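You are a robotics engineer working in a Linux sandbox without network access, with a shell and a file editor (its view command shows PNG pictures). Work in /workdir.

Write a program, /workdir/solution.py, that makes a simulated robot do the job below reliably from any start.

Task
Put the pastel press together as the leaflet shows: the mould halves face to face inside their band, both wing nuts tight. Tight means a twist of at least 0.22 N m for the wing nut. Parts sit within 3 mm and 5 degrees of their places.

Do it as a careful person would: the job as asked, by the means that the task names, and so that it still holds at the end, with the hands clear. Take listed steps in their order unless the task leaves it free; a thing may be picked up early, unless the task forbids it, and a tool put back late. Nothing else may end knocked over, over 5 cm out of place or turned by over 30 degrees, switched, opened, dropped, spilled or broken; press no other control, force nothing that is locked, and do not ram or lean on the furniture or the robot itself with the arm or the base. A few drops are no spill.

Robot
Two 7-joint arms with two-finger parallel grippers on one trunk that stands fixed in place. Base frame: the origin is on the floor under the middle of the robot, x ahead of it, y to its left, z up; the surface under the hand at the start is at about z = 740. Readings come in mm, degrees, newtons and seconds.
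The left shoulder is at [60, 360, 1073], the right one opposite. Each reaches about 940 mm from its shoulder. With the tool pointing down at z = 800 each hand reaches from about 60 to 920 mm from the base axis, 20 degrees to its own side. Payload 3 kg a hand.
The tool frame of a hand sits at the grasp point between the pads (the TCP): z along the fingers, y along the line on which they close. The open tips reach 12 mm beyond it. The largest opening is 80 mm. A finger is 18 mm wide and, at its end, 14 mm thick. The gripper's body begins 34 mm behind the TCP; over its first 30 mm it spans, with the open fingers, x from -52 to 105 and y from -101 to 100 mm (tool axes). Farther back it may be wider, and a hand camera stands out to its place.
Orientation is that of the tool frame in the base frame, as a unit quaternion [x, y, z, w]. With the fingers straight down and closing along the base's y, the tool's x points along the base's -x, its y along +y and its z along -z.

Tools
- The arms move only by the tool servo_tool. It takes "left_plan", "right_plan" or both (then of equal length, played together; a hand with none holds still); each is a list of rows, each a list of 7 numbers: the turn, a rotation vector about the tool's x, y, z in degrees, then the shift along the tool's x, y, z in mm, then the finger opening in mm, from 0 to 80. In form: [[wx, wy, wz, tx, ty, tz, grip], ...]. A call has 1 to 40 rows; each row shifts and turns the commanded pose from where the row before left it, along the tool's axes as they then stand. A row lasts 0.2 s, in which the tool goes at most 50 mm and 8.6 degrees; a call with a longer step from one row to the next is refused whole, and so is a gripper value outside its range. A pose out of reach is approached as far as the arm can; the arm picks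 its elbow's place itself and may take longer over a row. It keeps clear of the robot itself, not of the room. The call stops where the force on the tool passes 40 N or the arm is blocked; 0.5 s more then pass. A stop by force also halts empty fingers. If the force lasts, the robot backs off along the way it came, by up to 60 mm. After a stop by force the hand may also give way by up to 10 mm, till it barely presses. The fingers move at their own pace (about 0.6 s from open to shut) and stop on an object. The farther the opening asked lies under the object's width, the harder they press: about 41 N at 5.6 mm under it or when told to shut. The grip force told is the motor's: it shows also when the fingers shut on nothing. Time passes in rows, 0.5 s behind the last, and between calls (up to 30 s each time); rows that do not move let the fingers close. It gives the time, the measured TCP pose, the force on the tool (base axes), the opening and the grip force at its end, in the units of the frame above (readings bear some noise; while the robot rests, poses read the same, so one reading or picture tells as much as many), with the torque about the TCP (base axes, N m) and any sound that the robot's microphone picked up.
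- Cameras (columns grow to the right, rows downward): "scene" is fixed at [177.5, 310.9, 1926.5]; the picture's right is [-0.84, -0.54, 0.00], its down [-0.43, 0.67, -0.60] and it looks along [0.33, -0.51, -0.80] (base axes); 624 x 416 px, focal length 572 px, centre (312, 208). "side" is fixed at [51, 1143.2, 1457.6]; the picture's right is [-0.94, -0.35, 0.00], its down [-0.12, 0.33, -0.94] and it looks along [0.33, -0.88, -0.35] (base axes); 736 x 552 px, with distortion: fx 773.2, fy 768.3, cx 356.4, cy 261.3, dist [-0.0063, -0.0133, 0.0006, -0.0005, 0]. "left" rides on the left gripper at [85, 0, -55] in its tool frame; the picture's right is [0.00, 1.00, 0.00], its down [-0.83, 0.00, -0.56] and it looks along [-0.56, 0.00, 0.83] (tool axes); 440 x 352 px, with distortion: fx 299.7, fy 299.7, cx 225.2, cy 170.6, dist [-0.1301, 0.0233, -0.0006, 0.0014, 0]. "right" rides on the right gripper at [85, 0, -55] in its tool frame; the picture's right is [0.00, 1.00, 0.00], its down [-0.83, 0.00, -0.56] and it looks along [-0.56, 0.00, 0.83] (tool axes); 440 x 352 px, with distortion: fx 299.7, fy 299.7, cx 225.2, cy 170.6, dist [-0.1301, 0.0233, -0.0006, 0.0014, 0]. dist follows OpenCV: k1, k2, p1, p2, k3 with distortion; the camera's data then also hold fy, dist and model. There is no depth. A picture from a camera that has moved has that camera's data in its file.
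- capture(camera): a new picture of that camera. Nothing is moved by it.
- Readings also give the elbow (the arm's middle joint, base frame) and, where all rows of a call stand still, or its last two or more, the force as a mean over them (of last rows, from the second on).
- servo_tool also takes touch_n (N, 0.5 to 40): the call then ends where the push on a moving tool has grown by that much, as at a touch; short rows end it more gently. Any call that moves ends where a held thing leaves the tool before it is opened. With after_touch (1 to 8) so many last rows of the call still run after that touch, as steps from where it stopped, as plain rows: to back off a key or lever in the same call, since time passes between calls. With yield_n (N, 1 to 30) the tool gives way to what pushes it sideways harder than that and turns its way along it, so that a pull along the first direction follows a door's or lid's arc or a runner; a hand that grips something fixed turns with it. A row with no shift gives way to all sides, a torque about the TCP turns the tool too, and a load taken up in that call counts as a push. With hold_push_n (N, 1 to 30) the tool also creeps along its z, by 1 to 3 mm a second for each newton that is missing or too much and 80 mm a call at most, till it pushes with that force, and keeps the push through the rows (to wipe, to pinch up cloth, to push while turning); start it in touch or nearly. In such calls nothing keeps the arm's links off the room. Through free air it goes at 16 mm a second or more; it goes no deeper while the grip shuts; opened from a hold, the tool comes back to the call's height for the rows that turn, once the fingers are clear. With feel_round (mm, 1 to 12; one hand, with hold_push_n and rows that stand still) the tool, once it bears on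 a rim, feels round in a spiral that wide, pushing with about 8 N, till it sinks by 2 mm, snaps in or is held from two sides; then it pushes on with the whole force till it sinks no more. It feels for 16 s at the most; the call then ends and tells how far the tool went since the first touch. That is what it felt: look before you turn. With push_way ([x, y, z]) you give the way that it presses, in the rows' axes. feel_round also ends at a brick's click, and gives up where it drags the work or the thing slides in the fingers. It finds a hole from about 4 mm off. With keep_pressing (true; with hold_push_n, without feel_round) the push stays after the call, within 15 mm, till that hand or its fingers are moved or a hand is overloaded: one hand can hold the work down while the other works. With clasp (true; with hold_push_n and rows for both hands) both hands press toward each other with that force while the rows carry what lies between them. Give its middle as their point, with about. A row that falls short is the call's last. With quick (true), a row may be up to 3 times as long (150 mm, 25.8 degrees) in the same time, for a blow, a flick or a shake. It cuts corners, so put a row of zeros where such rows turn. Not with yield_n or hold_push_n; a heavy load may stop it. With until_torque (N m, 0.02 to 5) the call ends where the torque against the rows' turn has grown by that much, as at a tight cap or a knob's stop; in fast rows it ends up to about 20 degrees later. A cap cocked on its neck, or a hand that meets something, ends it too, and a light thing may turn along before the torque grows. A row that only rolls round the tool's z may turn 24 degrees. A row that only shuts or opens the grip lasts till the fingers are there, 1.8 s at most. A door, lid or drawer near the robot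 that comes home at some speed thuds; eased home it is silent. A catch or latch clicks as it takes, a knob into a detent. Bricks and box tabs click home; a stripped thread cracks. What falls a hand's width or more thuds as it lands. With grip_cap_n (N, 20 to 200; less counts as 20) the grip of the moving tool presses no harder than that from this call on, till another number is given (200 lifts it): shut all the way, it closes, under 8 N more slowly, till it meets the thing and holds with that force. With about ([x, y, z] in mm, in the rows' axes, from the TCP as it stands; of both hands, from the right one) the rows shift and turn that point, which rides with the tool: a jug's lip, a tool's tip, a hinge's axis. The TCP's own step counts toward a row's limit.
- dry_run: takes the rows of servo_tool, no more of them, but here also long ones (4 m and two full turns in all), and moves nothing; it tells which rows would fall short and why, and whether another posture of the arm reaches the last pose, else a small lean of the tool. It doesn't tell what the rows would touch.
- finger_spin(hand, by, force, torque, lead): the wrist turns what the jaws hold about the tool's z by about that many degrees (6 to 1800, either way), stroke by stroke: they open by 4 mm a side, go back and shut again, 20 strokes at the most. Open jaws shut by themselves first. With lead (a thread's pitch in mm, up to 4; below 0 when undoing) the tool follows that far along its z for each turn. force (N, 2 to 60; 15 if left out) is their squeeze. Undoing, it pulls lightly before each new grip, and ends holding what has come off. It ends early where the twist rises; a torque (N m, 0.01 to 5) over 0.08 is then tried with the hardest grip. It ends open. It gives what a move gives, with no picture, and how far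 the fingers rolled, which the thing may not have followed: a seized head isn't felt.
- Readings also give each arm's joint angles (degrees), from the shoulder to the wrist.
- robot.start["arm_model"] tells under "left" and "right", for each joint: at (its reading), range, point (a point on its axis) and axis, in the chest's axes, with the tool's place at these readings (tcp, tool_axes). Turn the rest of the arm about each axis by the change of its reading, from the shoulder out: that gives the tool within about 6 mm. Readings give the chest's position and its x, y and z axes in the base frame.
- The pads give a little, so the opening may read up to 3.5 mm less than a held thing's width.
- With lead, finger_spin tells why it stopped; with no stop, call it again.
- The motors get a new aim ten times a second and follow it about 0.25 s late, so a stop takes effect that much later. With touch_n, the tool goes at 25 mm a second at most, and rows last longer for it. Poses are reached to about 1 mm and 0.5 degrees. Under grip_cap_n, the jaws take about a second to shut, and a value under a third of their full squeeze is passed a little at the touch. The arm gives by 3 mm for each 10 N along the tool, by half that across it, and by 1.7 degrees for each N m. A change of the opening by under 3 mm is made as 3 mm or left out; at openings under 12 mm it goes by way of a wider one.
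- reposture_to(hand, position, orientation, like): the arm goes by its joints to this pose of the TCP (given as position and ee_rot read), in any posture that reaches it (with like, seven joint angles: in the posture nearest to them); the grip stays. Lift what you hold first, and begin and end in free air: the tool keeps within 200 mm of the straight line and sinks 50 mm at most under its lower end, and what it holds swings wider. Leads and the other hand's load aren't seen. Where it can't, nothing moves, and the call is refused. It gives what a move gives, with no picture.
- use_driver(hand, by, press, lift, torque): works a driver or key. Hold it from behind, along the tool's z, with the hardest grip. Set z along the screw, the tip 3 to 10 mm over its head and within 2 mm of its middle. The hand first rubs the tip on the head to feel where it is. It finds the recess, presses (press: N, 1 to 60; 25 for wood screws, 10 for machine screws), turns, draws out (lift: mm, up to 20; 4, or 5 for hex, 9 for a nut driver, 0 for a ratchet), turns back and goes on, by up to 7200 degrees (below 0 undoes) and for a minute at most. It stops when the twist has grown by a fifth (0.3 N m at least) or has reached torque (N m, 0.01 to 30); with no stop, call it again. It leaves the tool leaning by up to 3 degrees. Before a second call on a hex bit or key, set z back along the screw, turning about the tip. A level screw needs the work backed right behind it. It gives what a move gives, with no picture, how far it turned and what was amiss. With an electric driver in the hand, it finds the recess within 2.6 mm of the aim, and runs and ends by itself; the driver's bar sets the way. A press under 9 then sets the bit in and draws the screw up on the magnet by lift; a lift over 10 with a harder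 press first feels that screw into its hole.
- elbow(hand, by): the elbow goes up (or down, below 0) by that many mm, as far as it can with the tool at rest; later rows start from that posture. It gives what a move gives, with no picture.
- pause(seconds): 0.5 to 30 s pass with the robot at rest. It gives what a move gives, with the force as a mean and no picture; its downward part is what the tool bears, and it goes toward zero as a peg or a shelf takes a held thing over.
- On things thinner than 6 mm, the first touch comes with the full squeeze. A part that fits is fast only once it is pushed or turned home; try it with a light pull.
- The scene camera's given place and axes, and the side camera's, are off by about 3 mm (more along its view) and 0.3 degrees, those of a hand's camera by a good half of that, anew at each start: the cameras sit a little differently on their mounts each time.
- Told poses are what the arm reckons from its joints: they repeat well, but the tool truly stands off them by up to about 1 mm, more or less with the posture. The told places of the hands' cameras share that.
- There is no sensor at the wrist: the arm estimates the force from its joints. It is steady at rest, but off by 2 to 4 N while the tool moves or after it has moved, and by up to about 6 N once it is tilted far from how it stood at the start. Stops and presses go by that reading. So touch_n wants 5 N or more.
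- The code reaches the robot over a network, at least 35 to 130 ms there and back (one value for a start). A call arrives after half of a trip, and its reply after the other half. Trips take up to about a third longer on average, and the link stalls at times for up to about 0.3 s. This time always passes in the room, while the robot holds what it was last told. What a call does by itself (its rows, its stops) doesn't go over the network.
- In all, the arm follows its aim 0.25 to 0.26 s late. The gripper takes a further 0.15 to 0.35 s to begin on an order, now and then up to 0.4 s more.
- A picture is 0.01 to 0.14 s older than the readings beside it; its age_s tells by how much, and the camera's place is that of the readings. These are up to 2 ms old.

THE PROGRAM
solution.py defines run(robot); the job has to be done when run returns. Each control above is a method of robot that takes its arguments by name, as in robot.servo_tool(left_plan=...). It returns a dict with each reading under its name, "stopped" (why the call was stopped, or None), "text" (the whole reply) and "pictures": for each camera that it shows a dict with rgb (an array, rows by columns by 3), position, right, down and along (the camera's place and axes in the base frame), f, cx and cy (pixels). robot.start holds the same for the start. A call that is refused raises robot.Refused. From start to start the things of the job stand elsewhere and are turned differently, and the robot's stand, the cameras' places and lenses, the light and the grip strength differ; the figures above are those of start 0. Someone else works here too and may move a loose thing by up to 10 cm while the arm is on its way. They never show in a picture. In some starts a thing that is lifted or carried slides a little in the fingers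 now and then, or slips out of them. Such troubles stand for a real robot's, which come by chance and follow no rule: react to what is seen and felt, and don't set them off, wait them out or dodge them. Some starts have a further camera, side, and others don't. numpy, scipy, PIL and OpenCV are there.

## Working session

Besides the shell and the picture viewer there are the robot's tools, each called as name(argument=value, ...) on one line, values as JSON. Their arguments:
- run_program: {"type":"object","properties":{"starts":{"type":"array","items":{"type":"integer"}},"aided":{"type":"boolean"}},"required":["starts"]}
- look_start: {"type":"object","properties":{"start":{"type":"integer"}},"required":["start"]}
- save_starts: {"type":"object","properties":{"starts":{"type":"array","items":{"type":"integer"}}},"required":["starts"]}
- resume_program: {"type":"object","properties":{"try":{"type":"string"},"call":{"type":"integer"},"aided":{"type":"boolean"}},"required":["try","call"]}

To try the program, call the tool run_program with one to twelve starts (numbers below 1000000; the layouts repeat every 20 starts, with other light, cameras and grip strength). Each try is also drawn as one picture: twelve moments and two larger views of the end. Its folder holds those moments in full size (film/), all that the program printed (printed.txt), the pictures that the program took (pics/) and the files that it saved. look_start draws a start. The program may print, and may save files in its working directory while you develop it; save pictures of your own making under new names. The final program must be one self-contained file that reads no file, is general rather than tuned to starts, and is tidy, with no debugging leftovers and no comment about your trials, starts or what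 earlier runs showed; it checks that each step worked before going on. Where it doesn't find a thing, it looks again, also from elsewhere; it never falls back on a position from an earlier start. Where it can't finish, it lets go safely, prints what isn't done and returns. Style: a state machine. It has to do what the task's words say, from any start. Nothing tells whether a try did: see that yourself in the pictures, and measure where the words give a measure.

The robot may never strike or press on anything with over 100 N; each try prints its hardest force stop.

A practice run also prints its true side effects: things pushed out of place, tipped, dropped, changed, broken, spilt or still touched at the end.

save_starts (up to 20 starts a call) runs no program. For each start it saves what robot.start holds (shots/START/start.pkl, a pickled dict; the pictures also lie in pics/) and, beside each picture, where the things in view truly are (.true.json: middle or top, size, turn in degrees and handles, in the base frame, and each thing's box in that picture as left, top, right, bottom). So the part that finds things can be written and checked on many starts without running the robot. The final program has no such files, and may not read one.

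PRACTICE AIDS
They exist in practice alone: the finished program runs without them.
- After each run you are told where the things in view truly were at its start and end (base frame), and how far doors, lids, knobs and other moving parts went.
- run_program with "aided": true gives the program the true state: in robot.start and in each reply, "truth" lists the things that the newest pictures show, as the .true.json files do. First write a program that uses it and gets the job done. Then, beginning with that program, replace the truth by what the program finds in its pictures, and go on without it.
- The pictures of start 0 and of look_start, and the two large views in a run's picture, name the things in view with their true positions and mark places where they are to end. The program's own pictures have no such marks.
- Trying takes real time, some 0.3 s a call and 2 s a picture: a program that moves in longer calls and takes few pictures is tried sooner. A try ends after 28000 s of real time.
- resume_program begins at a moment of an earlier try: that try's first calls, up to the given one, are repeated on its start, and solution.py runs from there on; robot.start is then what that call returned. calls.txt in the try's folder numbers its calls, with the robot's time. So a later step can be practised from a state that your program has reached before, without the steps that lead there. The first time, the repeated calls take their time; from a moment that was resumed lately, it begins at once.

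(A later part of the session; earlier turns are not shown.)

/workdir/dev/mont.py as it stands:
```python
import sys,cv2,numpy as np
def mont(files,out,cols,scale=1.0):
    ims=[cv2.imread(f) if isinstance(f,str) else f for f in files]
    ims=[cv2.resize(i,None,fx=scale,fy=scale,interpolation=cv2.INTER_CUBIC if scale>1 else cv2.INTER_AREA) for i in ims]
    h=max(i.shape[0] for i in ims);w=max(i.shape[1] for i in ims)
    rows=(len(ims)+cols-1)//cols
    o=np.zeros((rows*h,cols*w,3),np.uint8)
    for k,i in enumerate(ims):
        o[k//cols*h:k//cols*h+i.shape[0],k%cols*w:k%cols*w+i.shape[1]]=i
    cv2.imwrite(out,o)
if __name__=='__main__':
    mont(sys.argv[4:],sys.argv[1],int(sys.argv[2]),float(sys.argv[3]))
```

```bash
cd /workdir; cat src/c_parts.py src/d_view.py
```

```text
# ---------------------------------------------------------------------------------- the kit

# Each part is drawn upright, on its own origin; the bed's x runs through its studs.
STUDS, BORES = (-70, 70), (-31, 0, 31)
STUD_TOP, POCKET_FLOOR, BOARD_THICKNESS = 122, 8, 11


def half_shape():
    profile = [(0, 0), (22, 0), (22, 25), (18, 25), (18, 57), (16.4, 60), (0, 60)]
    face = np.vstack([[(-49, 0)], *(arc(x, 0, 8.5, 180, 0, 12) for x in BORES), [(49, 0)]])
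    lines = [at(profile, x, 0, False) for x in (-49, 49)] + [at(face, z, closed=False) for z in (0, 60)]
    lines += [[(-49, y, z), (49, y, z)] for y, z in profile[1:-1]]
    lines += [[(x, 0, 0), (x, 0, 60)] for x in [-49, 49] + [b + r for b in BORES for r in (-8.5, 8.5)]]
    solids = [box(-49, 49, 0, 22, 0, 25), prism([(0, 0), (18, 0), *profile[4:]], -49, 49, 0)]
    return Shape(solids, [rod(x, 0, 8.5, -1, 61) for x in BORES], lines)


def band_shape():
    lines = cage(oblong(-54.5, 54.5, -23.5, 23.5), 0, 18) + cage(oblong(-50.3, 50.3, -19.5, 19.5), 0, 18)
    return Shape([box(-54.5, 54.5, -23.5, 23.5, 0, 18)], [box(-50.3, 50.3, -19.5, 19.5, -1, 19)], lines)


def plate_shape(width, height, holes):
    outline = oblong(-84, 84, -width / 2, width / 2)
    lines = cage(outline, 0, height) + [rim for x, r in holes for rim in rims(x, 0, r, 0, height)]
    return Shape([prism(outline, 0, height)], [rod(x, 0, r, -1, height + 1) for x, r in holes], lines)


def plunger_shape():
    rounds = [(0, 0, 7.9, 0, 35), (0, 0, 12, 35, 51)]
    lines = rims(0, 0, 12, 35, 51) + rims(0, 0, 7.9, 0)
    return Shape([rod(0, 0, 7.9, 0, 36), rod(0, 0, 12, 35, 51)], [], lines, rounds, 2.0)


def nut_shape():
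    wing = np.array([(8.7, 2.3), (13, 3), (21, 11.1), (22, 19), (18, 23.3), (11.9, 21.2), (7.3, 11.3)])
    wings = [wing, wing * [-1, 1]]
    lines = rims(0, 0, 8.8, 0, 11.3) + rims(0, 0, 4.2, 0, 11.3)
    lines += [at(w, y, 1, False) for w in wings for y in (-2, 2)]
    solids = [rod(0, 0, 8.8, 0, 11.3)] + [prism(w, -2, 2, 1) for w in wings]
    return Shape(solids, [rod(0, 0, 4.2, -1, 12)], lines, [(0, 0, 8.8, 0, 11.3)], 1.5)


def bed_shape():
    studs = [(x, 0, 3.9, 14, STUD_TOP) for x in STUDS]
    lines = [at(oblong(-90, 90, -45, 45), 14), at(oblong(-50, 50, -23, 23), 14)]
    lines += [rim for x in STUDS for rim in rims(x, 0, 3.9, STUD_TOP)]
    solids = [box(-90, 90, -45, 45, 0, 14)] + [rod(*stud) for stud in studs]
    return Shape(solids, [box(-50, 50, -23, 23, POCKET_FLOOR, 15)], lines, studs)


def leaflet_shape():
    return Shape([prism([(0, 0), (134, 265), (193, 0)], -210, 210, 0)], [],
                 [[(-210, 134, 265), (-210, 0, 0), (210, 0, 0), (210, 134, 265)]], pitch=5.0)


def blocks(*prisms, pitch=6.0):
    """A shape that only has to be kept clear of, from the arguments of its prisms."""
    return Shape([prism(*p) for p in prisms], [], [line for p in prisms for line in cage(*p)], pitch=pitch)


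# The board carries the bed's cleats, two rests for the guide and three sockets. In the bed's axes:
BOARD = oblong(-380, 380, -220, 100)
GROUND = Shape([prism(BOARD, -BOARD_THICKNESS, 0), box(-1500, 1500, -1000, 1000, -60, -BOARD_THICKNESS)])
FITTINGS = [blocks((oblong(-100, 100, -22, 22), 0, 7), (oblong(-44, 44, -56, 56), 0, 7)),
            blocks(*((oblong(x - 6, x + 6, -160, -130), 0, 7.5) for x in (-52, 52))),
            blocks(*((arc(x, 45, 14, pieces=8)[:-1], 0, 14) for x in (190, 255, 320)))]
CLOTH = blocks(([(110, -11), (118, 55), (175, 125), (300, 125), (300, -11)], -230, -110, 0),
               ([(125, -11), (175, 65), (300, 65), (300, -11)], -300, -80, 0), pitch=12.0)

# The edges of an open finger as the hand's own camera sees them, in the tool's axes.
FINGER_EDGES = np.array([
    [(9.13, 49.30, 7.00), (9.23, 49.30, -5.00)], [(7.44, 47.02, 10.43), (7.28, 41.04, 10.44)],
    [(8.00, 47.93, -6.35), (-6.00, 47.94, -6.32)], [(-8.18, 45.92, -6.01), (-9.25, 41.17, -5.32)],
    [(8.89, 54.33, 7.00), (8.89, 54.44, -4.70)], [(9.10, 55.87, -6.61), (9.80, 61.25, -15.78)],
    [(-8.89, 48.52, -7.07), (-9.37, 52.33, -13.80)], [(9.21, 48.24, -6.87), (10.15, 54.97, -18.51)]])
FINGERS = Shape([box(-20, 20, -100, 100, -200, -100)], [], [*FINGER_EDGES, *FINGER_EDGES * [1, -1, 1]], pitch=1.5)
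HOUSING = blocks(([(-22, -33), (22, -33), (33, -110), (-33, -110)], -103, 103, 1),
                 (oblong(-54, -20, -83, -43), -18, 18, 1),
                 ([(97, -47), (72, -62), (91, -85), (114, -69)], -18, 18, 1),
                 ([(28, -99), (31, -88), (85, -67), (88, -78)], -6, 6, 1),
                 (arc(0, 0, 50, pieces=8)[:-1], -250, -108), pitch=9.0)


@cache
def jaws(opening):
    profiles = [np.array([(0, 12), (14.4, 12), (14.4, -7), (0, -7)]),
                np.array([(7, -7), (16, -7), (27, -22), (27, -34), (7, -34)])]
    return blocks(*(((p + [opening / 2, 0]) * [side, 1], -half, half, 0)
                    for p, half in zip(profiles, (9, 10.5)) for side in (1, -1)), pitch=4.0)


class Grip(NamedTuple):
    """The tool's pose in a part's axes, the part's width between the pads, and how second-rate it is."""
    tool: np.ndarray
    width: float
    cost: float


def grips(points, width, yaw=0, tilts=(0,), leans=(0,), depths=(3,), cost=0.0):
    """Grips on points of a part. The tool tilts about the line on which it closes and leans across
    it; depth is how far the point lies beyond the TCP. Earlier points and depths are preferred."""
    found = []
    for (i, point), (k, depth), tilt, lean, flip in itertools.product(
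            enumerate(points), enumerate(depths), tilts, leans, (0, 180)):
        R = downward(yaw) @ turn(Y, tilt) @ turn(X, lean) @ turn(Z, flip)
        found.append(Grip(pose(point - depth * R[:, 2], R), width, cost + 2 * i + 3 * k + 2 * abs(lean)))
    return found


def both_ways(*values):
    return sorted({*values, *(-v for v in values)}, key=abs)


def flipped(height):
    """The poses in which a plate or frame is the same as before."""
    return [pose([0, 0, height * (R[2, 2] < 0)], R) for R in (np.eye(3), turn(Z, 180), turn(X, 180), turn(Y, 180))]


class Kind(NamedTuple):
    """A sort of part: seats are its poses in the finished press, twins the turns that leave it
    alike, and stances the ways in which it may lie about."""
    name: str
    shape: Shape
    seats: list
    twins: list
    stances: list
    grips: list


UPRIGHT, ON_SIDE = np.eye(3), turn(X, 90)
ALL_ROUND = [pose(R=turn(Z, a)) for a in range(0, 360, 15)]

BED = Kind("bed", bed_shape(), [], ALL_ROUND[::12], [UPRIGHT], [])
LEAFLET = Kind("leaflet", leaflet_shape(), [], [pose()], [UPRIGHT], [])
HALF = Kind("mould half", half_shape(), [pose([0, 0, POCKET_FLOOR], turn(Z, a)) for a in (180, 0)],
            [pose()], [UPRIGHT],
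            grips([(x, 9, 51) for x in both_ways(15.5, 42)], 18, 0, both_ways(0, 12, 25, 38), both_ways(0, 8, 15)))
BAND = Kind("band", band_shape(), [pose([0, 0, 33])], flipped(18), [UPRIGHT],
            grips([(x, 0, 11) for x in both_ways(0, 15, 25)], 47, 0, both_ways(0, 10, 20), depths=(4, 7)))
GUIDE = Kind("guide", plate_shape(36, 10, [(x, 4.3) for x in STUDS] + [(x, 8.4) for x in BORES]),
             [pose([0, 0, 68])], flipped(10), [UPRIGHT],
             grips([(x, 0, 5) for x in both_ways(0, 12, 24)], 36, 0, both_ways(0, 10), depths=(8, 9)))
PLUNGER = Kind("plunger", plunger_shape(), [pose([x, 0, 43]) for x in BORES], ALL_ROUND[:12],
               [UPRIGHT, turn(X, 83)],
               grips([(0, 0, 43)], 24, 0, both_ways(0, 10, 20, 30, 40, 50, 60, 70, 80, 90), depths=(4, 7)))
BAR = Kind("bar", plate_shape(26, 14, [(x, 4.5) for x in STUDS]), [pose([0, 0, 94])], flipped(14), [UPRIGHT],
           grips([(x, 0, 8) for x in both_ways(0, 12, 24)], 26, 0, both_ways(0, 10), depths=(6, 8)))
NUT = Kind("wing nut", nut_shape(), [pose([x, 0, 108]) for x in STUDS], ALL_ROUND[::12], [UPRIGHT, ON_SIDE],
           grips([(0, 0, 16)], 44, 90, both_ways(0, 10, 20, 30, 40, 50, 60, 70, 80, 90), depths=(3, 5.5, 8)))
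KIT = [HALF, BAND, GUIDE, PLUNGER, BAR, NUT]

# ---------------------------------------------------------------------------------- seeing

FAINT_EDGE = 0.018


def told_frame(picture):
    axes = np.array([picture[k] for k in ("right", "down", "along")], float).T
    return pose(picture["position"], Rotation.from_matrix(axes).as_matrix())


class View:
    """A picture with its camera; frame is the camera's pose (right, down, along)."""

    def __init__(self, picture, frame=None, blockers=()):
        self.frame = told_frame(picture) if frame is None else frame
        self.blockers = list(blockers)
        self.focal = np.array([picture["f"], picture.get("fy", picture["f"])])
        self.centre = np.array([picture["cx"], picture["cy"]])
        self.dist = np.array(picture.get("dist", np.zeros(5)), float)
        self.rgb = cv2.GaussianBlur(picture["rgb"].astype(np.float32), (0, 0), 0.6)
        self.size = np.array(self.rgb.shape[1::-1])
        grey = self.rgb.mean(2)
        smooth = cv2.GaussianBlur(self.rgb, (0, 0), 0.8)
        mixed = np.dstack([grey, 1.6 * (smooth[..., 0] - smooth[..., 2]),
                           1.6 * (smooth[..., 0] - smooth[..., 1])])
        level = cv2.GaussianBlur(grey, (0, 0), 6)[..., None] + 25
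        self.gx, self.gy = (cv2.Scharr(mixed, -1, *d) / (32 * level) for d in ((1, 0), (0, 1)))

    @property
    def eye(self):
        return self.frame[:3, 3]

    def project(self, points):
        c = (points - self.eye) @ self.frame[:3, :3]
        depth = np.maximum(c[..., 2], 1.0)
        x, y = (c[..., 0] / depth).clip(-1.6, 1.6), (c[..., 1] / depth).clip(-1.6, 1.6)
        k1, k2, p1, p2 = self.dist[:4]
        r2 = x * x + y * y
        k = 1 + r2 * (k1 + k2 * r2)
        return np.stack([x * k + 2 * p1 * x * y + p2 * (r2 + 2 * x * x),
                         y * k + 2 * p2 * x * y + p1 * (r2 + 2 * y * y)], -1) * self.focal + self.centre

    def inside(self, pixels, border=3):
        return ((pixels >= border) & (pixels < self.size - 1 - border)).all(-1)

    def read(self, image, pixels):
        """The image's values at pixels given as rows x columns x 2."""
        return cv2.remap(image, pixels.astype(np.float32), None, cv2.INTER_LINEAR,
                         borderMode=cv2.BORDER_REPLICATE)

    def edges(self, shape, T, others=()):
        """The shape's edge points that should show in this picture, and their directions."""
        points, tangents = shape.outline(apply(inv(T), self.eye))
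        world = apply(T, points)
        seen = self.inside(self.project(world))
        for other, place in [*others, *self.blockers]:
            if seen.any():
                back = inv(place)
                seen[seen] = ~other.hides(apply(back, world[seen]), apply(back, self.eye))
        return points[seen], tangents[seen]

    def normals(self, world, tangents):
        """Where edge points fall in the picture, and the directions across their edges."""
        pixels = self.project(world)
        along = unit(self.project(world + 0.3 * tangents) - pixels)
        return pixels, along[..., ::-1] * [1, -1]

    def strength(self, pixels, normal, offsets):
        """How sharp an edge runs the expected way, at offsets across each expected edge."""
        spots = pixels[:, None] + offsets[None, :, None] * normal[:, None]
        nx, ny = normal[:, 0, None, None], normal[:, 1, None, None]
        side = normal[:, None, ::-1] * [1, -1]
        gx, gy = (sum(self.read(g, spots + s * side) for s in (-1, 0, 1)) / 3 for g in (self.gx, self.gy))
        across = np.sum((gx * nx + gy * ny) ** 2, 2)
        return np.sqrt(across) * (across / (np.sum(gx * gx + gy * gy, 2) + 1e-9)) ** 2

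    @cached_property
    def evidence(self):
        """For each of twelve directions, a map of how surely an edge runs near each pixel."""
        xx, xy, yy = (cv2.GaussianBlur(np.sum(a * b, 2), (0, 0), 1.0)
                      for a, b in ((self.gx, self.gx), (self.gx, self.gy), (self.gy, self.gy)))
        maps = []
        for c, s in arc(0, 0, 1, 0, 165, 11).astype(np.float32):
            across = c * c * xx + 2 * c * s * xy + s * s * yy
            sharp = across * (across / (xx + yy + 1e-9)) ** 6
            maps.append(cv2.GaussianBlur(sharp / (sharp + FAINT_EDGE ** 2), (0, 0), 0.8))
        return np.array(maps)

    def score(self, pixels, normal):
        """The mean evidence for sets of edge points (sets x points x 2) with common directions."""
        way = np.rint(np.arctan2(normal[:, 1], normal[:, 0]) * 12 / np.pi).astype(int) % 12
        u, v = np.moveaxis(np.rint(pixels).astype(int).clip(0, self.size - 1), -1, 0)
        return self.evidence[way, v, u].mean(-1)


def match_edges(view, pixels, normal, reach):
    """For each expected edge point: the offset in pixels to the edge seen, and its weight."""
    offsets = np.arange(-np.ceil(2 * reach + 1), np.ceil(2 * reach + 1) + 0.1, 0.5)
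    s = view.strength(pixels, normal, offsets)
    left, mid, right = s[:, :-2], s[:, 1:-1], s[:, 2:]
    peak = (mid > left) & (mid >= right)
    where = offsets[1:-1] + 0.25 * (right - left) / np.maximum(2 * mid - left - right, 1e-9) * peak
    sure = mid ** 2 / (mid ** 2 + FAINT_EDGE ** 2)
    merit = peak * sure * mid ** 0.3 * np.exp(-0.5 * (where / reach) ** 2)
    rows, best = np.arange(len(s)), merit.argmax(1)
    offset = where[rows, best]
    return offset, (peak * sure)[rows, best] / (1 + (offset / reach) ** 2) ** 2


def fit(shape, T, views, others=(), stiff=(0,) * 6, axes=np.eye(3), reaches=(4, 3, 2, 1.5, 1, 1)):
    """Move a pose till the shape's edges lie on those in the pictures.

    stiff holds it to where it began: weights for shifts along and turns about the given axes.
    """
    first, both = T, np.kron(np.eye(2), axes)
    spring = both @ np.diag(stiff) @ both.T
    for k, reach in enumerate(reaches):
        if k % 2 == 0:
            seen = [view.edges(shape, T, others) for view in views]
        pivot = apply(T, shape.middle)
        H = np.diag([0.05] * 3 + [0.05 * (shape.radius / 57) ** 2] * 3)
        g = np.zeros(6)
        for view, (points, tangents) in zip(views, seen):
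            if len(points) < 6:
                continue
            world = apply(T, points)
            pixels, normal = view.normals(world, tangents @ T[:3, :3].T)
            offset, weight = match_edges(view, pixels, normal, reach)
            slide = np.stack([np.sum((view.project(world + 0.1 * a) - pixels) * normal, 1) * 10
                              for a in (X, Y, Z)], 1)
            J = np.hstack([slide, np.radians(np.cross(world - pivot, slide))])
            H += J.T @ (J * weight[:, None])
            g += J.T @ (weight * offset)
        miss = np.concatenate([apply(first, shape.middle) - pivot, rotvec(first[:3, :3] @ T[:3, :3].T)])
        step = np.linalg.solve(H + spring, g + spring @ miss)
        T = pose(pivot + step[:3], turn(step[3:], 1)) @ pose(-pivot) @ T
    return T


def support(shape, T, view, others=()):
    """The share of the shape's visible edge points that the picture bears out, and their count."""
    points, tangents = view.edges(shape, T, others)
    if len(points) < 6:
        return 0.0, 0
    pixels, normal = view.normals(apply(T, points), tangents @ T[:3, :3].T)
    return match_edges(view, pixels, normal, 1.5)[1].mean(), len(points)



def true_mount(picture, told):
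    """A hand camera's pose on its tool, from where it sees its own open fingers."""
    view = View(picture, told)
    across, along = np.arange(-3.75, 3.8, 0.75), np.arange(-8, 8.1)
    shifts = np.array(list(itertools.product(across, across, along))) @ told[:3, :3].T
    normal = view.normals(FINGERS.points, FINGERS.tangents)[1]
    best = shifts[view.score(view.project(FINGERS.points + shifts[:, None]), normal).argmax()]
    T = fit(FINGERS, pose(best), [view], stiff=[0, 0, 0, 100, 100, 100], reaches=(2, 1.5, 1, 1, 1, 1))
    return inv(T) @ told if support(FINGERS, T, view)[0] > 0.5 else None
```

```bash
cd /workdir; cat src/e_bench.py src/f_arm.py
```

```text
# ---------------------------------------------------------------------------------- the bench

class Part:
    """A thing on the bench; seat is its pose on the bed once it has been built in."""

    def __init__(self, kind, T):
        self.kind, self.pose, self.seat = kind, T, None

    @property
    def middle(self):
        return apply(self.pose, self.kind.shape.middle)

    @property
    def body(self):
        return self.kind.shape, self.pose


def clearance(bodies, obstacles):
    """The least distance between posed shapes of one list and those of another, up to 20 mm."""
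    least = 20.0
    for body, T in bodies:
        middle, back = apply(T, body.middle), inv(T)
        for shape, place in obstacles:
            there = back @ place
            if shape.distance(apply(inv(place), middle)[None])[0] > body.radius + least and shape.cuts is None:
                continue
            if len(shape.cloud):
                if np.linalg.norm(apply(place, shape.middle) - middle) > body.radius + shape.radius + least:
                    continue
                least = min(least, body.distance(apply(there, shape.cloud)).min())
            least = min(least, shape.distance(apply(inv(there), body.cloud)).min())
    return least


class Bench:
    """What is known of the things on the table."""

    def __init__(self):
        self.bed, self.parts = None, []

    def sights(self, *skip):
        return [part.body for part in self.parts if part not in skip]

    def obstacles(self, *skip):
        fixed = [] if self.bed is None else [(s, self.bed.pose) for s in (GROUND, CLOTH, *FITTINGS)]
        return fixed + self.sights(*skip)

    def level(self, point):
        """The height of the board, or of the table beside it."""
        x, y, _ = apply(inv(self.bed.pose), point)
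        on_board = GROUND.distance(np.array([[x, y, -1]]))[0] < 0
        return self.bed.pose[2, 3] - BOARD_THICKNESS * (not on_board)

    def resting(self, shape, R, point):
        """The pose of a shape that lies turned by R with its middle over a point."""
        place = np.asarray(point) - R @ shape.middle
        place[2] = self.level(point) - (shape.cloud @ R[2]).min()
        return pose(place, R)

# ---------------------------------------------------------------------------------- arms

def yaw_and_lean(R):
    leaned = swing(-Z, R[:, 2])
    return heading((leaned.T @ R @ DOWN)[:, 0]), rotvec(leaned)


def between(A, B, winding=0, step=35.0, turn_step=7.5):
    """Tool poses on the straight way from A to B; winding adds whole turns of yaw."""
    (yaw0, lean0), (yaw1, lean1) = yaw_and_lean(A[:3, :3]), yaw_and_lean(B[:3, :3])
    spin, way = wrap(yaw1 - yaw0) + 360 * winding, B[:3, 3] - A[:3, 3]
    swept = abs(spin) + np.linalg.norm(lean1 - lean0)
    n = int(max(1, np.ceil(np.linalg.norm(way) / step), np.ceil(swept / turn_step)))
    return [pose(A[:3, 3] + s * way, downward(yaw0 + s * spin, lean0 + s * (lean1 - lean0)))
            for s in np.arange(1, n + 1) / n]


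class Kinematics:
    """One arm's joints, to tell beforehand which poses and paths it can follow."""

    def __init__(self, start, side):
        model = start["arm_model"][side]
        chest = pose(start["chest position"], np.array(start["chest axes"]).T)
        self.zero, self.limits = np.array(model["at"]), np.array(model["range"])
        self.points = apply(chest, model["point"])
        self.axes = unit(np.array(model["axis"]) @ chest[:3, :3].T)
        axes = Rotation.from_matrix(np.array(model["tool_axes"]).T).as_matrix()
        self.tool = chest @ pose(model["tcp"], axes)
        self.shoulder = self.points[0]

    def forward(self, q):
        """The tool's pose, its Jacobian and the joints' places."""
        turns = Rotation.from_rotvec(self.axes * np.radians(q - self.zero)[:, None]).as_matrix()
        R, p, axes, points = np.eye(3), np.zeros(3), [], []
        for axis, point, Q in zip(self.axes, self.points, turns):
            axes.append(R @ axis)
            points.append(R @ point + p)
            R, p = R @ Q, p + R @ (point - Q @ point)
        T, axes, points = pose(p, R) @ self.tool, np.array(axes), np.array(points)
        return T, np.hstack([np.radians(np.cross(axes, T[:3, 3] - points)), 5 * axes]).T, points

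    def solve(self, T, q, rounds=6):
        """Joint angles near q that reach the pose, or None."""
        for _ in range(rounds):
            now, J, points = self.forward(q)
            miss = np.concatenate([T[:3, 3] - now[:3, 3], 5 * rotvec(T[:3, :3] @ now[:3, :3].T)])
            if np.linalg.norm(miss) < 1:
                stretch = np.linalg.norm(points[4] - self.shoulder)
                return q if stretch < 712 and q[3] > 30 else None
            step = J.T @ np.linalg.solve(J @ J.T + 0.02 * np.eye(6), miss)
            q = q + step * min(1, 25 / np.abs(step).max())
        return None

    def sound(self, q):
        """Whether a posture keeps off the joints' ends and off the stretched wrist."""
        if q is None:
            return False
        free = np.all((q > self.limits[:, 0] + 5) & (q < self.limits[:, 1] - 5))
        return bool(free and q[5] > 12 and abs(q[4]) < 110 and abs(q[2]) < 70)

    def posture(self, T):
        """The elbow-up posture that reaches the pose, or None."""
        wrist = T[:3, 3] - 207 * T[:3, 2] - self.shoulder
        if np.linalg.norm(wrist) > 805:
            return None
        q = np.array([heading(wrist) * np.sign(self.axes[0, 2]), 25, 0, 100, 0, 55, 0.0])
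        now, J, _ = self.forward(q)
        spin = yaw_and_lean(T[:3, :3])[0] - yaw_and_lean(now[:3, :3])[0]
        q[6] = spin * np.sign(J[5, 6])
        q = self.solve(T, q, 16)
        if q is not None:
            middle = self.limits[6].mean()
            q[6] = middle + wrap(q[6] - middle)
        return q if self.sound(q) else None

    def follow(self, path, q):
        """The posture at the path's end, or None where the arm can't follow it."""
        for T in path:
            q = self.solve(T, q)
            if q is None or np.any((q < self.limits[:, 0] + 2) | (q > self.limits[:, 1] - 2)):
                return None
        return q



MOUNT = pose([85, 0, -55], turn(Y, -34.24) @ turn(Z, 90))


class Setback(Exception):
    """A step didn't go as it should."""


def hand(T, opening):
    return [(HOUSING, T), (jaws(round(opening)), T)]


class Arm:
    """One arm with its camera. aim is the pose last commanded and tool the pose measured;
    held lists the parts in the fingers, each with its pose in the tool's axes."""

    def __init__(self, robot, side, bench):
        self.robot, self.side, self.bench = robot, side, bench
        self.kin = Kinematics(robot.start, side)
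        self.held, self.opening = {}, 80.0
        self.read(robot.start)
        self.aim = self.tool
        self.mount = MOUNT
        self.offset = (self.tool - told_frame(robot.start["pictures"][side]) @ inv(MOUNT))[:3, 3]

    def read(self, reply):
        def value(name):
            return np.array(reply[f"{self.side}_{name}"], float)
        self.place(pose(value("position"), Rotation.from_quat(value("ee_rot")).as_matrix()))
        self.force, self.torque = value("ft_force"), value("ft_torque")
        self.gap, self.joints = float(value("finger_gap")), value("joint angles")
        self.stopped = reply.get("stopped")

    def place(self, tool):
        self.tool = tool
        for part, T in self.held.items():
            part.pose = tool @ T

    def servo(self, path, **options):
        """Follow the poses; False if the move was stopped."""
        for k in range(0, len(path), 40):
            rows = []
            for T in path[k:k + 40]:
                step, self.aim = inv(self.aim) @ T, T
                rows.append([*map(float, rotvec(step[:3, :3])), *map(float, step[:3, 3]), float(self.opening)])
            self.read(self.robot.servo_tool(**{self.side + "_plan": rows}, **options))
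            if self.stopped or apart(self.aim, self.tool)[0] > 4:
                self.aim = self.tool
                return False
        return True

    def move(self, T, step=15.0, **options):
        return self.servo(between(self.aim, T, step=step) + [T], **options)

    def settle(self, T):
        """Work the last fraction of a millimetre out of the joints' friction."""
        for _ in range(4):
            miss = (self.tool - T)[:2, 3]
            if np.linalg.norm(miss) < 0.22 and apart(self.tool, T)[1] < 0.17:
                break
            self.aim = self.tool
            self.servo([T, T])
        self.aim = T

    def set_opening(self, opening):
        self.opening = opening
        self.servo([self.aim])

    def bodies(self, T):
        opening = self.gap if self.held else max(self.gap, self.opening)
        return hand(T, opening) + [(part.kind.shape, T @ H) for part, H in self.held.items()]

    def route(self, goal):
        """The lowest clear way to a pose: up, across and down. None if there is none."""
        obstacles = self.bench.obstacles(*self.held)

        def clear(path, room):
            return all(clearance(self.bodies(T), obstacles) > room for T in path)
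        low, high = sorted((self.aim[2, 3], goal[2, 3]))
        for height in [low, *np.arange(high, max(high, 1010) + 30, 30)]:
            a, b = (shifted(T, Z * max(0, height - T[2, 3])) for T in (self.aim, goal))
            up, down = between(self.aim, a, step=15), between(b, goal, step=15)
            for winding in (0, 1, -1):
                across = between(a, b, winding, step=25)
                path = up + [a] + across + [b] + down + [goal]
                if self.kin.sound(self.kin.follow(path, self.joints)):
                    if clear(across, 9) and clear(up[1:] + down, 1):
                        return path
                    break
        return None

    def travel(self, goal):
        path = self.route(goal)
        if path is None:
            raise Setback("there is no clear way")
        if not self.servo(path):
            raise Setback(f"the {self.side} arm was stopped on its way")

    def look(self):
        picture = self.robot.capture(camera=self.side)["pictures"][self.side]
        self.place(shifted(told_frame(picture) @ inv(MOUNT), self.offset))
        return View(picture, self.tool @ self.mount, [(jaws(round(self.gap)), self.tool)])

    def calibrate(self):
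        picture = self.robot.capture(camera=self.side)["pictures"][self.side]
        mount = true_mount(picture, MOUNT)
        if mount is not None:
            self.mount = mount
        return mount is not None

    def aimed_at(self, point, distance, yaw, slant):
        """The tool pose whose camera looks at a point, slanted from the vertical toward its yaw."""
        way = turn(Z, yaw) @ turn(Y, -slant) @ -Z
        R = downward(yaw, turn(Z, yaw) @ Y * (28 - slant))
        return pose(point - distance * way - R @ self.mount[:3, 3], R)
```

```bash
cd /workdir; cat dev/log.py dev/ex6.py dev/ex7.py dev/ex8.py; cat dev/st.py dev/lg.sh dev/show.py
```

```text
# ---- development hooks
import pickle as _pk, time as _tm
np.set_printoptions(precision=2, suppress=True, linewidth=200)
_LOG = open('log.txt', 'w'); _N = [0, 0]
def log(*a):
    print(*a, file=_LOG, flush=True)
def fmt(T):
    y, l = yaw_and_lean(T[:3, :3]); return f'{T[:3,3].round(2)} yaw {y:.2f} lean {l[:2].round(2)}'
def pfmt(T):
    return f'{T[:3,3].round(2)} rv {rotvec(T[:3,:3]).round(2)}'
_servo = Arm.servo
def _logged_servo(self, path, **o):
    ok = _servo(self, path, **o)
    E = self.tool[:3, 3] - path[-1][:3, 3]; r = rotvec(self.tool[:3, :3] @ path[-1][:3, :3].T)
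    log(f'  [{_N[1]}] {self.side[0]} n{len(path)} {o or ""} -> {fmt(self.tool)} err {E} {r} F {self.force} Tq {self.torque} gap {self.gap} ', self.extra)
    return ok
Arm.servo = _logged_servo
_read = Arm.read
def _logged_read(self, reply):
    _read(self, reply)
    self.extra = [l[:260] for l in reply.get('text', '').split('\n') if not l.startswith(('left', 'right', 'chest', 'clock'))] or ''
    self.truth = reply.get('truth'); self.clock = reply.get('clock')
Arm.read = _logged_read
class Spy:
    def __init__(self, robot):
        self._r = robot; self.start = robot.start; self.Refused = robot.Refused; self.last = None
    def __getattr__(self, name):
        f = getattr(self._r, name)
        def call(**k):
            _N[1] += 1; self.last = f(**k); return self.last
        return call
_look = Arm.look
def _logged_look(self):
    read = self.tool; v = _look(self); v.tool = self.tool; r = self.robot.last; _N[0] += 1; v.n = _N[0]; v.truth = r.get('truth')
    _pk.dump(dict(pic=r['pictures'][self.side], tool=v.tool, frame=v.frame, gap=self.gap, truth=v.truth, read=read,
                  parts=[(p.kind.name, p.pose, p in self.held) for p in self.bench.parts]), open(f'v{_N[0]:03d}.pkl', 'wb'))
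    log(f'  [{_N[1]}] look v{_N[0]} tool-read {(v.tool - read)[:3,3]}')
    return v
Arm.look = _logged_look
NAMES = {'mould half': HALF, 'steel mould band': BAND, 'red plunger guide': GUIDE, 'beech plunger': PLUNGER, 'black press bar': BAR, 'wing nut': NUT, 'press bed': BED, 'press leaflet': LEAFLET}
def from_truth(t):
    k = NAMES[t['name']]; R = turn(Z, t['yaw'])
    if k is LEAFLET: return Part(k, pose([*t['centre'][:2], 740], R) @ pose([0, -96.5, 0]))
    if t['tilt'] > 45: R = R @ turn(X, t['tilt'])
    mid = k.shape.middle.copy()
    if k is BED: mid[2] = 61
    return Part(k, pose(np.array(t['centre']) - R @ mid, R))

def save_state(bench, arm, name):
    _pk.dump(dict(parts=[(p.kind.name, p.pose, p.seat, arm.held.get(p)) for p in bench.parts], mount=arm.mount, offset=arm.offset, opening=arm.opening), open(f'state_{name}.pkl', 'wb')); log('STATE', name, 'call', _N[1])


def refit(bench, part, views, stiff=(0, 0, 0, 0, 0, 0), axes=np.eye(3), tag=''):
    T = fit(part.kind.shape, part.pose, views, bench.sights(part), stiff, axes)
    log(f'FIT {tag} {part.kind.name} {pfmt(T)} d {(T-part.pose)[:3,3]} dr {rotvec(T[:3,:3]@part.pose[:3,:3].T)}', [np.round(support(part.kind.shape, T, v, bench.sights(part)), 2) for v in views])
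    part.pose = T

def in_hand(bench, arm, part):
    v = arm.look()
    refit(bench, part, [v], (0.5, 20, 0.5, 20, 0.5, 20), v.tool[:3, :3], 'hand')
    arm.held[part] = inv(v.tool) @ part.pose
    log('H', pfmt(arm.held[part]))
    return v

def pick(bench, arm, part, G, width, extra=14):
    arm.opening = width + extra
    arm.travel(part.pose @ G @ pose([0, 0, -45]))
    v = arm.look(); refit(bench, part, [v], (0, 0, 5, 20, 20, 0))
    goal = part.pose @ G
    arm.move(goal @ pose([0, 0, -25])); arm.move(goal, 8, touch_n=8)
    arm.set_opening(0)
    arm.held[part] = inv(G)
    arm.move(shifted(arm.aim, 35 * Z), 10)
    in_hand(bench, arm, part)

def setup(robot):
    robot = Spy(robot); bench = Bench(); arm = Arm(robot, 'right', bench); left = Arm(robot, 'left', bench)
    T = robot.start['truth'] + robot.capture(camera='scene')['truth']
    for t in T:
        if t['name'] in NAMES:
            p = from_truth(t)
            if not any(q.kind is p.kind and np.linalg.norm(q.middle - p.middle) < 3 for q in bench.parts): bench.parts.append(p)
    bench.bed = [p for p in bench.parts if p.kind is BED][0]
    log('cal', arm.calibrate(), arm.mount[:3, 3])
    return robot, bench, arm, left

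def bed_look(bench, arm, yaw=90):
    vs = []
    for p, d, s in ((Z * 40, 190, 20), (Z * 60, 170, 42)):
        arm.travel(arm.aimed_at(apply(bench.bed.pose, p), d, yaw, s)); vs.append(arm.look())
    refit(bench, bench.bed, vs, (0, 0, 0, 3000, 3000, 0))
    return vs

def let_go(arm, opening):
    arm.set_opening(opening); arm.held = {}
    arm.move(shifted(arm.aim, 45 * Z), 10)


def rel(bench, part): log('REL', part.kind.name, pfmt(inv(bench.bed.pose) @ part.pose))

def choose(bench, arm, part, seat, release=5, yaws=(90, -90)):
    best = None
    for tw, tw2 in itertools.product(part.kind.twins, repeat=2):
        if (part.pose @ tw)[2, 2] < .9 or tw2[2, 2] < 0: continue
        for g in part.kind.grips:
            if abs(g.tool[2, 2]) < .999 or (best and g.cost >= best[0]): continue
            T = bench.bed.pose @ seat @ tw2 @ g.tool
            if min(abs(wrap(yaw_and_lean(T[:3, :3])[0] - y)) for y in yaws) > 5: continue
            P = part.pose @ tw @ g.tool
            if arm.kin.posture(P) is None or arm.kin.posture(T) is None: continue
            if clearance(hand(T, g.width + release), bench.obstacles(part)) > .5 and clearance(hand(P, g.width + 14), bench.obstacles(part)) > 1:
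                best = g.cost, g, tw, tw2
    part.pose = part.pose @ best[2]
    return best[1], seat @ best[3]

def insert(bench, arm, part, seat, entry, touch=6):
    def goal(h): return shifted(bench.bed.pose @ seat @ inv(arm.held[part]), h * Z)
    arm.travel(goal(entry + 8))
    v = in_hand(bench, arm, part)
    refit(bench, bench.bed, [v], (2, 2, 20, 3000, 3000, 20))
    arm.move(goal(entry + 3), 10); arm.settle(goal(entry + 3)); rel(bench, part)
    v = in_hand(bench, arm, part); rel(bench, part)
    arm.move(goal(-4), 3, touch_n=touch); rel(bench, part)
    left = (arm.tool - goal(0))[2, 3]
    if left > 2.5:
        arm.look()
        arm.servo([arm.aim] * 3, hold_push_n=8, feel_round=3); rel(bench, part)
        arm.look()
        arm.move(shifted(arm.aim, -Z * ((arm.tool - goal(0))[2, 3] + 4)), 3, touch_n=8); rel(bench, part)

def run(robot):
    robot, bench, arm, left = setup(robot)
    left.travel(pose([420, 300, 1030], downward(0)))
    bed_look(bench, arm)
    def of(kind): return [p for p in bench.parts if p.kind is kind]
    for k, part in enumerate(of(HALF)):
        g, seat = choose(bench, arm, part, HALF.seats[k] if k == 0 else pose([0, 18.5, 14]))
        pick(bench, arm, part, g.tool, 18)
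        insert(bench, arm, part, seat, 6 if k == 0 else 0)
        let_go(arm, 23)
        v = arm.look(); refit(bench, part, [v]); rel(bench, part)
    save_state(bench, arm, 'squeeze')
    R = arm.aim[:3, :3]; x = apply(inv(bench.bed.pose), arm.aim[:3, 3])[0]
    def at_(y, z): return pose(apply(bench.bed.pose, [x, y, z]), R)
    arm.opening = 72
    arm.move(at_(9, 110)); arm.move(at_(9, 52), 6, touch_n=8)
    for gap in (58, 52, 46, 40, 36):
        arm.opening = gap; arm.servo([at_((gap - 36) / 2, 52)] * 3); arm.look()
    arm.set_opening(0); arm.look()
    arm.set_opening(42); arm.look()
    arm.set_opening(0)
    let_go(arm, 50); arm.look()
    save_state(bench, arm, 'halves')


def resume(robot, f):
    import base64
    robot = Spy(robot); bench = Bench(); S = _pk.loads(base64.b64decode(f))
    K = {k.name: k for k in KIT + [BED, LEAFLET]}
    arm = Arm.__new__(Arm); arm.robot, arm.side, arm.bench = robot, 'right', bench
    st = dict(S['start']); arm.kin = Kinematics(st, 'right'); arm.held = {}; arm.opening = S['opening']
    arm.mount, arm.offset = S['mount'], S['offset']
    for n, T, seat, H in S['parts']:
        p = Part(K[n], T); p.seat = seat; bench.parts.append(p)
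        if H is not None: arm.held[p] = H
    bench.bed = [p for p in bench.parts if p.kind is BED][0]
    arm.read(robot.pause(seconds=0.5)); arm.aim = arm.tool
    return robot, bench, arm

def settle(self, T, key=np.zeros(3)):
    """key: point in the tool's axes"""
    for k in range(4):
        miss = (apply(T, key) - apply(self.tool, key)) * [1, 1, 0]
        spin = rotvec(T[:3, :3] @ self.tool[:3, :3].T)[2]
        log('   miss', miss, round(spin, 2))
        if np.linalg.norm(miss) < 0.2 and abs(spin) < 0.2:
            break
        A = pose(self.aim[:3, 3] + 0.8 * miss, turn(Z, 0.6 * spin * (abs(spin) > .2)) @ self.aim[:3, :3])
        self.servo([A, A])

def insert(bench, arm, part, seat, entry, touch=6, bias=(0, 0, 0)):
    def goal(h): return shifted(bench.bed.pose @ seat @ inv(arm.held[part]), h * Z + bias)
    arm.travel(goal(entry + 8))
    v = in_hand(bench, arm, part)
    refit(bench, bench.bed, [v], (2, 2, 20, 3000, 3000, 20))
    arm.move(goal(entry + 3), 10); settle(arm, goal(entry + 3), arm.held[part][:3, 3]); rel(bench, part)
    v = in_hand(bench, arm, part); rel(bench, part)
    arm.move(shifted(arm.aim, -(entry + 8) * Z), 4, touch_n=touch); rel(bench, part)
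    left = (arm.tool - goal(0))[2, 3]
    if left > 2.5:
        arm.look()
        arm.servo([arm.aim] * 3, hold_push_n=8, feel_round=3); rel(bench, part)
        arm.look()
        arm.aim = arm.tool
        arm.move(shifted(arm.aim, -Z * ((arm.tool - goal(0))[2, 3] + 4)), 3, touch_n=8); rel(bench, part)

def run(robot):
    robot, bench, arm = resume(robot, STATE)
    def of(kind): return [p for p in bench.parts if p.kind is kind]
    for p, s in zip(of(HALF), HALF.seats): p.pose = bench.bed.pose @ s
    for kind, entry in ((BAND, 35), (GUIDE, 54), (PLUNGER, 35), (BAR, 28)):
        for part, seat in zip(of(kind), kind.seats):
            g, seat = choose(bench, arm, part, seat, 8)
            pick(bench, arm, part, g.tool, g.width)
            save_state(bench, arm, 'held_' + kind.name)
            insert(bench, arm, part, seat, entry)
            let_go(arm, g.width + 8)
            v = arm.look(); refit(bench, part, [v]); rel(bench, part)
        save_state(bench, arm, kind.name)


def retruth(robot, bench, kind):
    for p, t in zip([p for p in bench.parts if p.kind is kind], [t for t in robot.capture(camera='scene')['truth'] if NAMES.get(t['name']) is kind]):
        p.pose = from_truth(t).pose; log('truth', t)

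def inspect(bench, arm, part, yaws=(-35, 35)):
    vs = []
    for y in yaws:
        arm.travel(arm.aimed_at(part.middle, 135, y, 28)); vs.append(arm.look())
    refit(bench, part, vs); refit(bench, part, vs)
    return vs

def upright(bench, arm, part):
    best = None
    spot = part.middle
    for tw in part.kind.twins:
        for g in part.kind.grips:
            P = part.pose @ tw @ g.tool
            a = angle(P[:3, 2], -Z); b = angle(g.tool[:3, 2], -Z)
            if a > 45 or b > 65: continue
            cost = g.cost + abs(a - 40)
            if best and cost >= best[0]: continue
            if arm.kin.posture(P) is None or clearance(hand(P, 56), bench.obstacles(part)) < 1: continue
            for rest in (0, 10, 20):
                # turn about the closing axis till the part is within rest of upright
                up = (part.pose @ tw)[:3, 2]
                R = turn(unit(np.cross(up, Z)), angle(up, Z) - rest) @ (part.pose @ tw)[:3, :3]
                Q = bench.resting(part.kind.shape, R, spot)
                if arm.kin.posture(Q @ g.tool) is not None and clearance(hand(Q @ g.tool, 56), bench.obstacles(part)) > 1:
                    if not best or cost + rest < best[0]: best = cost + rest, g, tw, Q, rest
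                    break
    _, g, tw, Q, rest = best
    part.pose = part.pose @ tw
    log('UPRIGHT', fmt(part.pose @ g.tool), '->', fmt(Q @ g.tool), rest, pfmt(g.tool))
    pick(bench, arm, part, g.tool, g.width, 12)
    goal = Q @ inv(arm.held[part])
    arm.travel(shifted(goal, 10 * Z)); in_hand(bench, arm, part)
    arm.move(shifted(goal, -4 * Z), 2, touch_n=5); arm.look()
    arm.set_opening(56); arm.held = {}
    arm.move(arm.aim @ pose([0, 0, -45])); 
    part.pose = bench.resting(part.kind.shape, swing(part.pose[:3, 2], Z) @ part.pose[:3, :3], part.middle)
    v = arm.look(); refit(bench, part, [v], (0, 0, 5, 20, 20, 0))

def run(robot):
    robot, bench, arm = resume(robot, STATE)
    def of(kind): return [p for p in bench.parts if p.kind is kind]
    for p, s in zip(of(PLUNGER), PLUNGER.seats): p.pose = bench.bed.pose @ s
    bar = of(BAR)[0]; bar.pose = pose([633, -485, 751], turn(Z, -90))
    inspect(bench, arm, bar)
    g, seat = choose(bench, arm, bar, BAR.seats[0], 8)
    pick(bench, arm, bar, g.tool, g.width)
    insert(bench, arm, bar, seat, 28)
    let_go(arm, g.width + 8)
    v = arm.look(); refit(bench, bar, [v]); rel(bench, bar)
    save_state(bench, arm, 'bar')
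    retruth(robot, bench, NUT)
    for part in of(NUT):
        inspect(bench, arm, part)
        upright(bench, arm, part)
        inspect(bench, arm, part)
        save_state(bench, arm, 'up')
import sys,pickle,base64,glob
S=pickle.load(open(glob.glob(f'/workdir/runs/{sys.argv[1]}*/state_{sys.argv[2]}.pkl')[0],'rb'))
st=pickle.load(open(f'/workdir/shots/{sys.argv[3]}/start.pkl','rb')); S['start']={k:st[k] for k in ('arm_model','chest position','chest axes')}
open('/workdir/tmp/state.py','w').write('\nSTATE = %r\n'%base64.b64encode(pickle.dumps(S)))
#!/bin/bash
cat /workdir/runs/$1*/log.txt | grep -v "look v" | sed 's/ err \[[^]]*\] \[[^]]*\]//; s/\[ */[/g; s/  */ /g; s/array//g; s/(right hand): the force on the tool changed by as much as was asked.*/touch/' | cut -c1-${2:-220}
import sys; sys.path.insert(0,'/workdir/dev')
from dbg import *
use('a','b','c','d')
K={k.name:k for k in KIT+[BED,LEAFLET]}
def getview(f):
    d=load(f); v=View(d['pic'],d['frame'],[(jaws(round(d['gap'])),d['tool'])]); v.tool=d['tool']; v.d=d; return v
if __name__=='__main__':
    run,scale,cols=sys.argv[1],float(sys.argv[2]),int(sys.argv[3]); ims=[]
    for n in sys.argv[4:]:
        over=n.endswith('o'); v=getview(glob.glob(f'runs/{run}*/v{int(n.rstrip("o")):03d}.pkl')[0])
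        items=[(K[k].shape,T) for k,T,h in v.d['parts']] if over else []
        im=draw(v,items,scale,items,gain=min(2.5,215/np.percentile(v.rgb,97))); cv2.putText(im,n,(4,16),0,.6,(0,255,255),2); ims.append(im)
    mont(ims,'tmp/m.png',cols)
```

```bash
cd /workdir; dev/lg.sh 012 260 | tail -25; ls runs/012_start0 runs/012_start0/* | head -60; cat dev/dbg.py; cat tmp/lay.py
```

```text
 miss [0.22 0.23 0. ] 0.11
 [18] r n2 -> [732.9 -299.5 892.9] yaw -89.51 lean [-1.05 -0.09] F [2.2 1.1 -3.3] Tq [-0.11 0.34 -0.06] gap 25.7 
 miss [0.12 0.23 0. ] 0.11
 [19] r n2 -> [733.3 -298.3 892.2] yaw -89.51 lean [-1.05 -0.09] F [1.5 0.9 -3.7] Tq [-0.09 0.38 -0.04] gap 25.7 
REL bar [-0.96 0.29 123.8 ] rv [0.05 -0.15 -0.11]
FIT hand bar [732.98 -297.37 875.48] rv [0.46 0.19 -89.85] d [-0. 0.46 0.01] dr [0.4 -0.02 -0.08] [([0.79, 101. ])]
H [1.34 -0.02 16.92] rv [0.63 -178.69 0.01]
REL bar [-1.32 -0.02 124.03] rv [0.15 0.42 -0.13]
 [21] r n10 {'touch_n': 6} -> [733.2 -298.6 889.3] yaw -89.51 lean [-1.05 -0.09] F [1.5 1.7 -4.7] Tq [-0.03 0.31 -0.15] gap 25.7 ["stopped in row 3 touch
REL bar [-1.12 0.19 120.9 ] rv [0.07 0.26 -0.18]
 [23] r n3 {'hold_push_n': 8, 'feel_round': 3} -> [733.4 -299.5 860.4] yaw -89.92 lean [-0.81 0.16] F [-8.2 0.8 2.9] Tq [-0.19 0.12 -0.2 ] gap 25.7 ['the right tool went since the first touch: [-0.4, -0.5, -0.4]']
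REL bar [-0.3 0.31 92.01] rv [-0.17 0.5 -0.59]
 [25] r n2 {'touch_n': 8} -> [733.4 -299.5 860.4] yaw -89.92 lean [-0.81 0.16] F [-9.6 0.4 6.3] Tq [-0.1 0.17 -0.19] gap 25.7 
REL bar [-0.3 0.31 92.01] rv [-0.17 0.5 -0.59]
 [26] r n1 -> [733.4 -299.5 860.5] yaw -89.92 lean [-0.81 0.16] F [0.5 1.6 -1.7] Tq [-0.14 0.19 -0.16] gap 33.8 
 [27] r n6 -> [735.5 -298.7 901.8] yaw -89.92 lean [-0.81 0.16] F [1.5 -0.1 -4.3] Tq [0.18 0.24 -0.07] gap 33.8 
FIT bar [733.12 -298.8 844.66] rv [-1.27 1.26 -89.86] d [-0.21 -0.4 1.1 ] dr [-0.49 1.46 0.47] [([0.84, 130. ])]
REL bar [0.1 0.1 93.2] rv [-1.63 0.01 -0.13]
STATE bar call 28
truth {'name': 'wing nut', 'centre': [578.0, -453.0, 760.0], 'size': [44.0, 18.0, 23.0], 'yaw': -179.0, 'tilt': 90, 'foot_top_z': [744.0, 775.0]}
truth {'name': 'wing nut', 'centre': [739.0, -663.0, 760.0], 'size': [44.0, 18.0, 23.0], 'yaw': 19.0, 'tilt': 90, 'foot_top_z': [744.0, 775.0]}
 [30] r n19 -> [599. -463.6 822.6] yaw -35.38 lean [-0.14 -0.07] F [1.2 1.7 0.5] Tq [-0.16 0.3 -0.11] gap 33.8 
 [32] r n15 -> [598.3 -437.9 822.2] yaw 34.69 lean [-0.14 0.08] F [1.2 1.8 -1.2] Tq [-0.08 0.23 -0.09] gap 33.8 
FIT wing nut [578.56 -464.15 759.98] rv [-3.52 -123.95 -124.44] d [0.36 0.48 -0.02] dr [0.19 4.68 0.44] [([0.53, 168. ]), ([0.41, 169. ])]
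FIT wing nut [578.33 -464.09 760.15] rv [-16.08 -117.57 -117.25] d [-0.23 0.06 0.17] dr [-0.53 12.44 0.16] [([0.84, 163. ]), ([0.71, 163. ])]
runs/012_start0/calls.txt
runs/012_start0/film.png
runs/012_start0/log.txt
runs/012_start0/printed.txt
runs/012_start0/solution.py
runs/012_start0/state_bar.pkl
runs/012_start0/v001.pkl
runs/012_start0/v002.pkl
runs/012_start0/v003.pkl
runs/012_start0/v004.pkl
runs/012_start0/v005.pkl
runs/012_start0/v006.pkl
runs/012_start0/v007.pkl
runs/012_start0/v008.pkl
runs/012_start0/v009.pkl
runs/012_start0/v010.pkl
runs/012_start0/v011.pkl

runs/012_start0:
calls.txt
film
film.png
log.txt
pics
printed.txt
solution.py
state_bar.pkl
v001.pkl
v002.pkl
v003.pkl
v004.pkl
v005.pkl
v006.pkl
v007.pkl
v008.pkl
v009.pkl
v010.pkl
v011.pkl

runs/012_start0/film:
00_96s.png
01_110s.png
02_125s.png
03_147s.png
04_168s.png
05_195s.png
06_207s.png
07_230s.png
08_259s.png
09_289s.png
10_340s.png
11_354s.png

runs/012_start0/pics:
212_right.json
212_right.png
216_right.json
216_right.png
218_right.json
218_right.png
import sys,pickle,glob,json,time
sys.path.insert(0,'/workdir/dev')
from mont import mont
def load(f): return pickle.load(open(f,'rb'))
def use(*names):
    g=sys._getframe(1).f_globals
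    for n in names:
        f=glob.glob(f'/workdir/src/{n}_*.py')[0] if len(n)==1 else n
        exec(compile(open(f).read(),f,'exec'),g)
def draw(view,items,scale=2,others=(),crop=None,gain=1.0):
    import cv2,numpy as np
    im=cv2.resize(np.clip(view.rgb[...,::-1]*gain,0,255).astype(np.uint8),None,fx=scale,fy=scale,interpolation=cv2.INTER_CUBIC)
    cols=[(0,255,0),(0,0,255),(255,255,0),(255,0,255),(0,255,255),(255,128,0)];allp=[]
    for k,(sh,T) in enumerate(items):
        p,_=view.edges(sh,T,others)
        q=(view.project(p@T[:3,:3].T+T[:3,3])+.5)*scale-.5;allp.append(q)
        for u in q: cv2.circle(im,(int(round(u[0]*8)),int(round(u[1]*8))),8,cols[k%6],-1,cv2.LINE_AA,3)
    if crop:
        q=np.vstack(allp);c=q.mean(0) if len(q) else np.array(im.shape[1::-1])/2
        x=int(np.clip(c[0]-crop[0]/2,0,max(0,im.shape[1]-crop[0])));y=int(np.clip(c[1]-crop[1]/2,0,max(0,im.shape[0]-crop[1])))
        im=im[y:y+crop[1],x:x+crop[0]]
    return im
import json,glob,numpy as np
def truth(s):
    out=[]
    for f in sorted(glob.glob(f'shots/{s}/**/*.true.json',recursive=True)):
        d=json.load(open(f)); d=d if isinstance(d,list) else d.get('things',d)
        for t in d:
            if not any(t['name']==o['name'] and t['centre']==o['centre'] for o in out): out.append(t)
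    return out
if __name__=='__main__':
  for t in truth(0): print({k:v for k,v in t.items() if k!='box'})
  for s in range(20):
    T=truth(s); r=f'{s:2d} '
    for t in T:
        if t['name']=='press bed': r+=f"bed {t['centre'][0]:.0f},{t['centre'][1]:.0f} "
    for t in T:
        if t['name']=='mould half':
            x,y,z=t['centre']; r+=f"| {x:.0f},{y:.0f},{z:.0f} yaw {t['yaw']:.0f} R{np.hypot(x-60,y+360):.0f} L{np.hypot(x-60,y-360):.0f} "
    print(r)
```

View /workdir/start0/pics/000_scene.png

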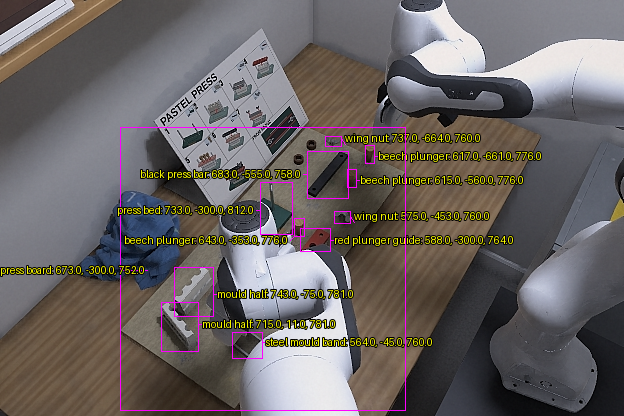

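```bash
cd /workdir; python3 dev/show.py 012 2 2 10 11 10o 11o && echo ok
```

```text
ok
```

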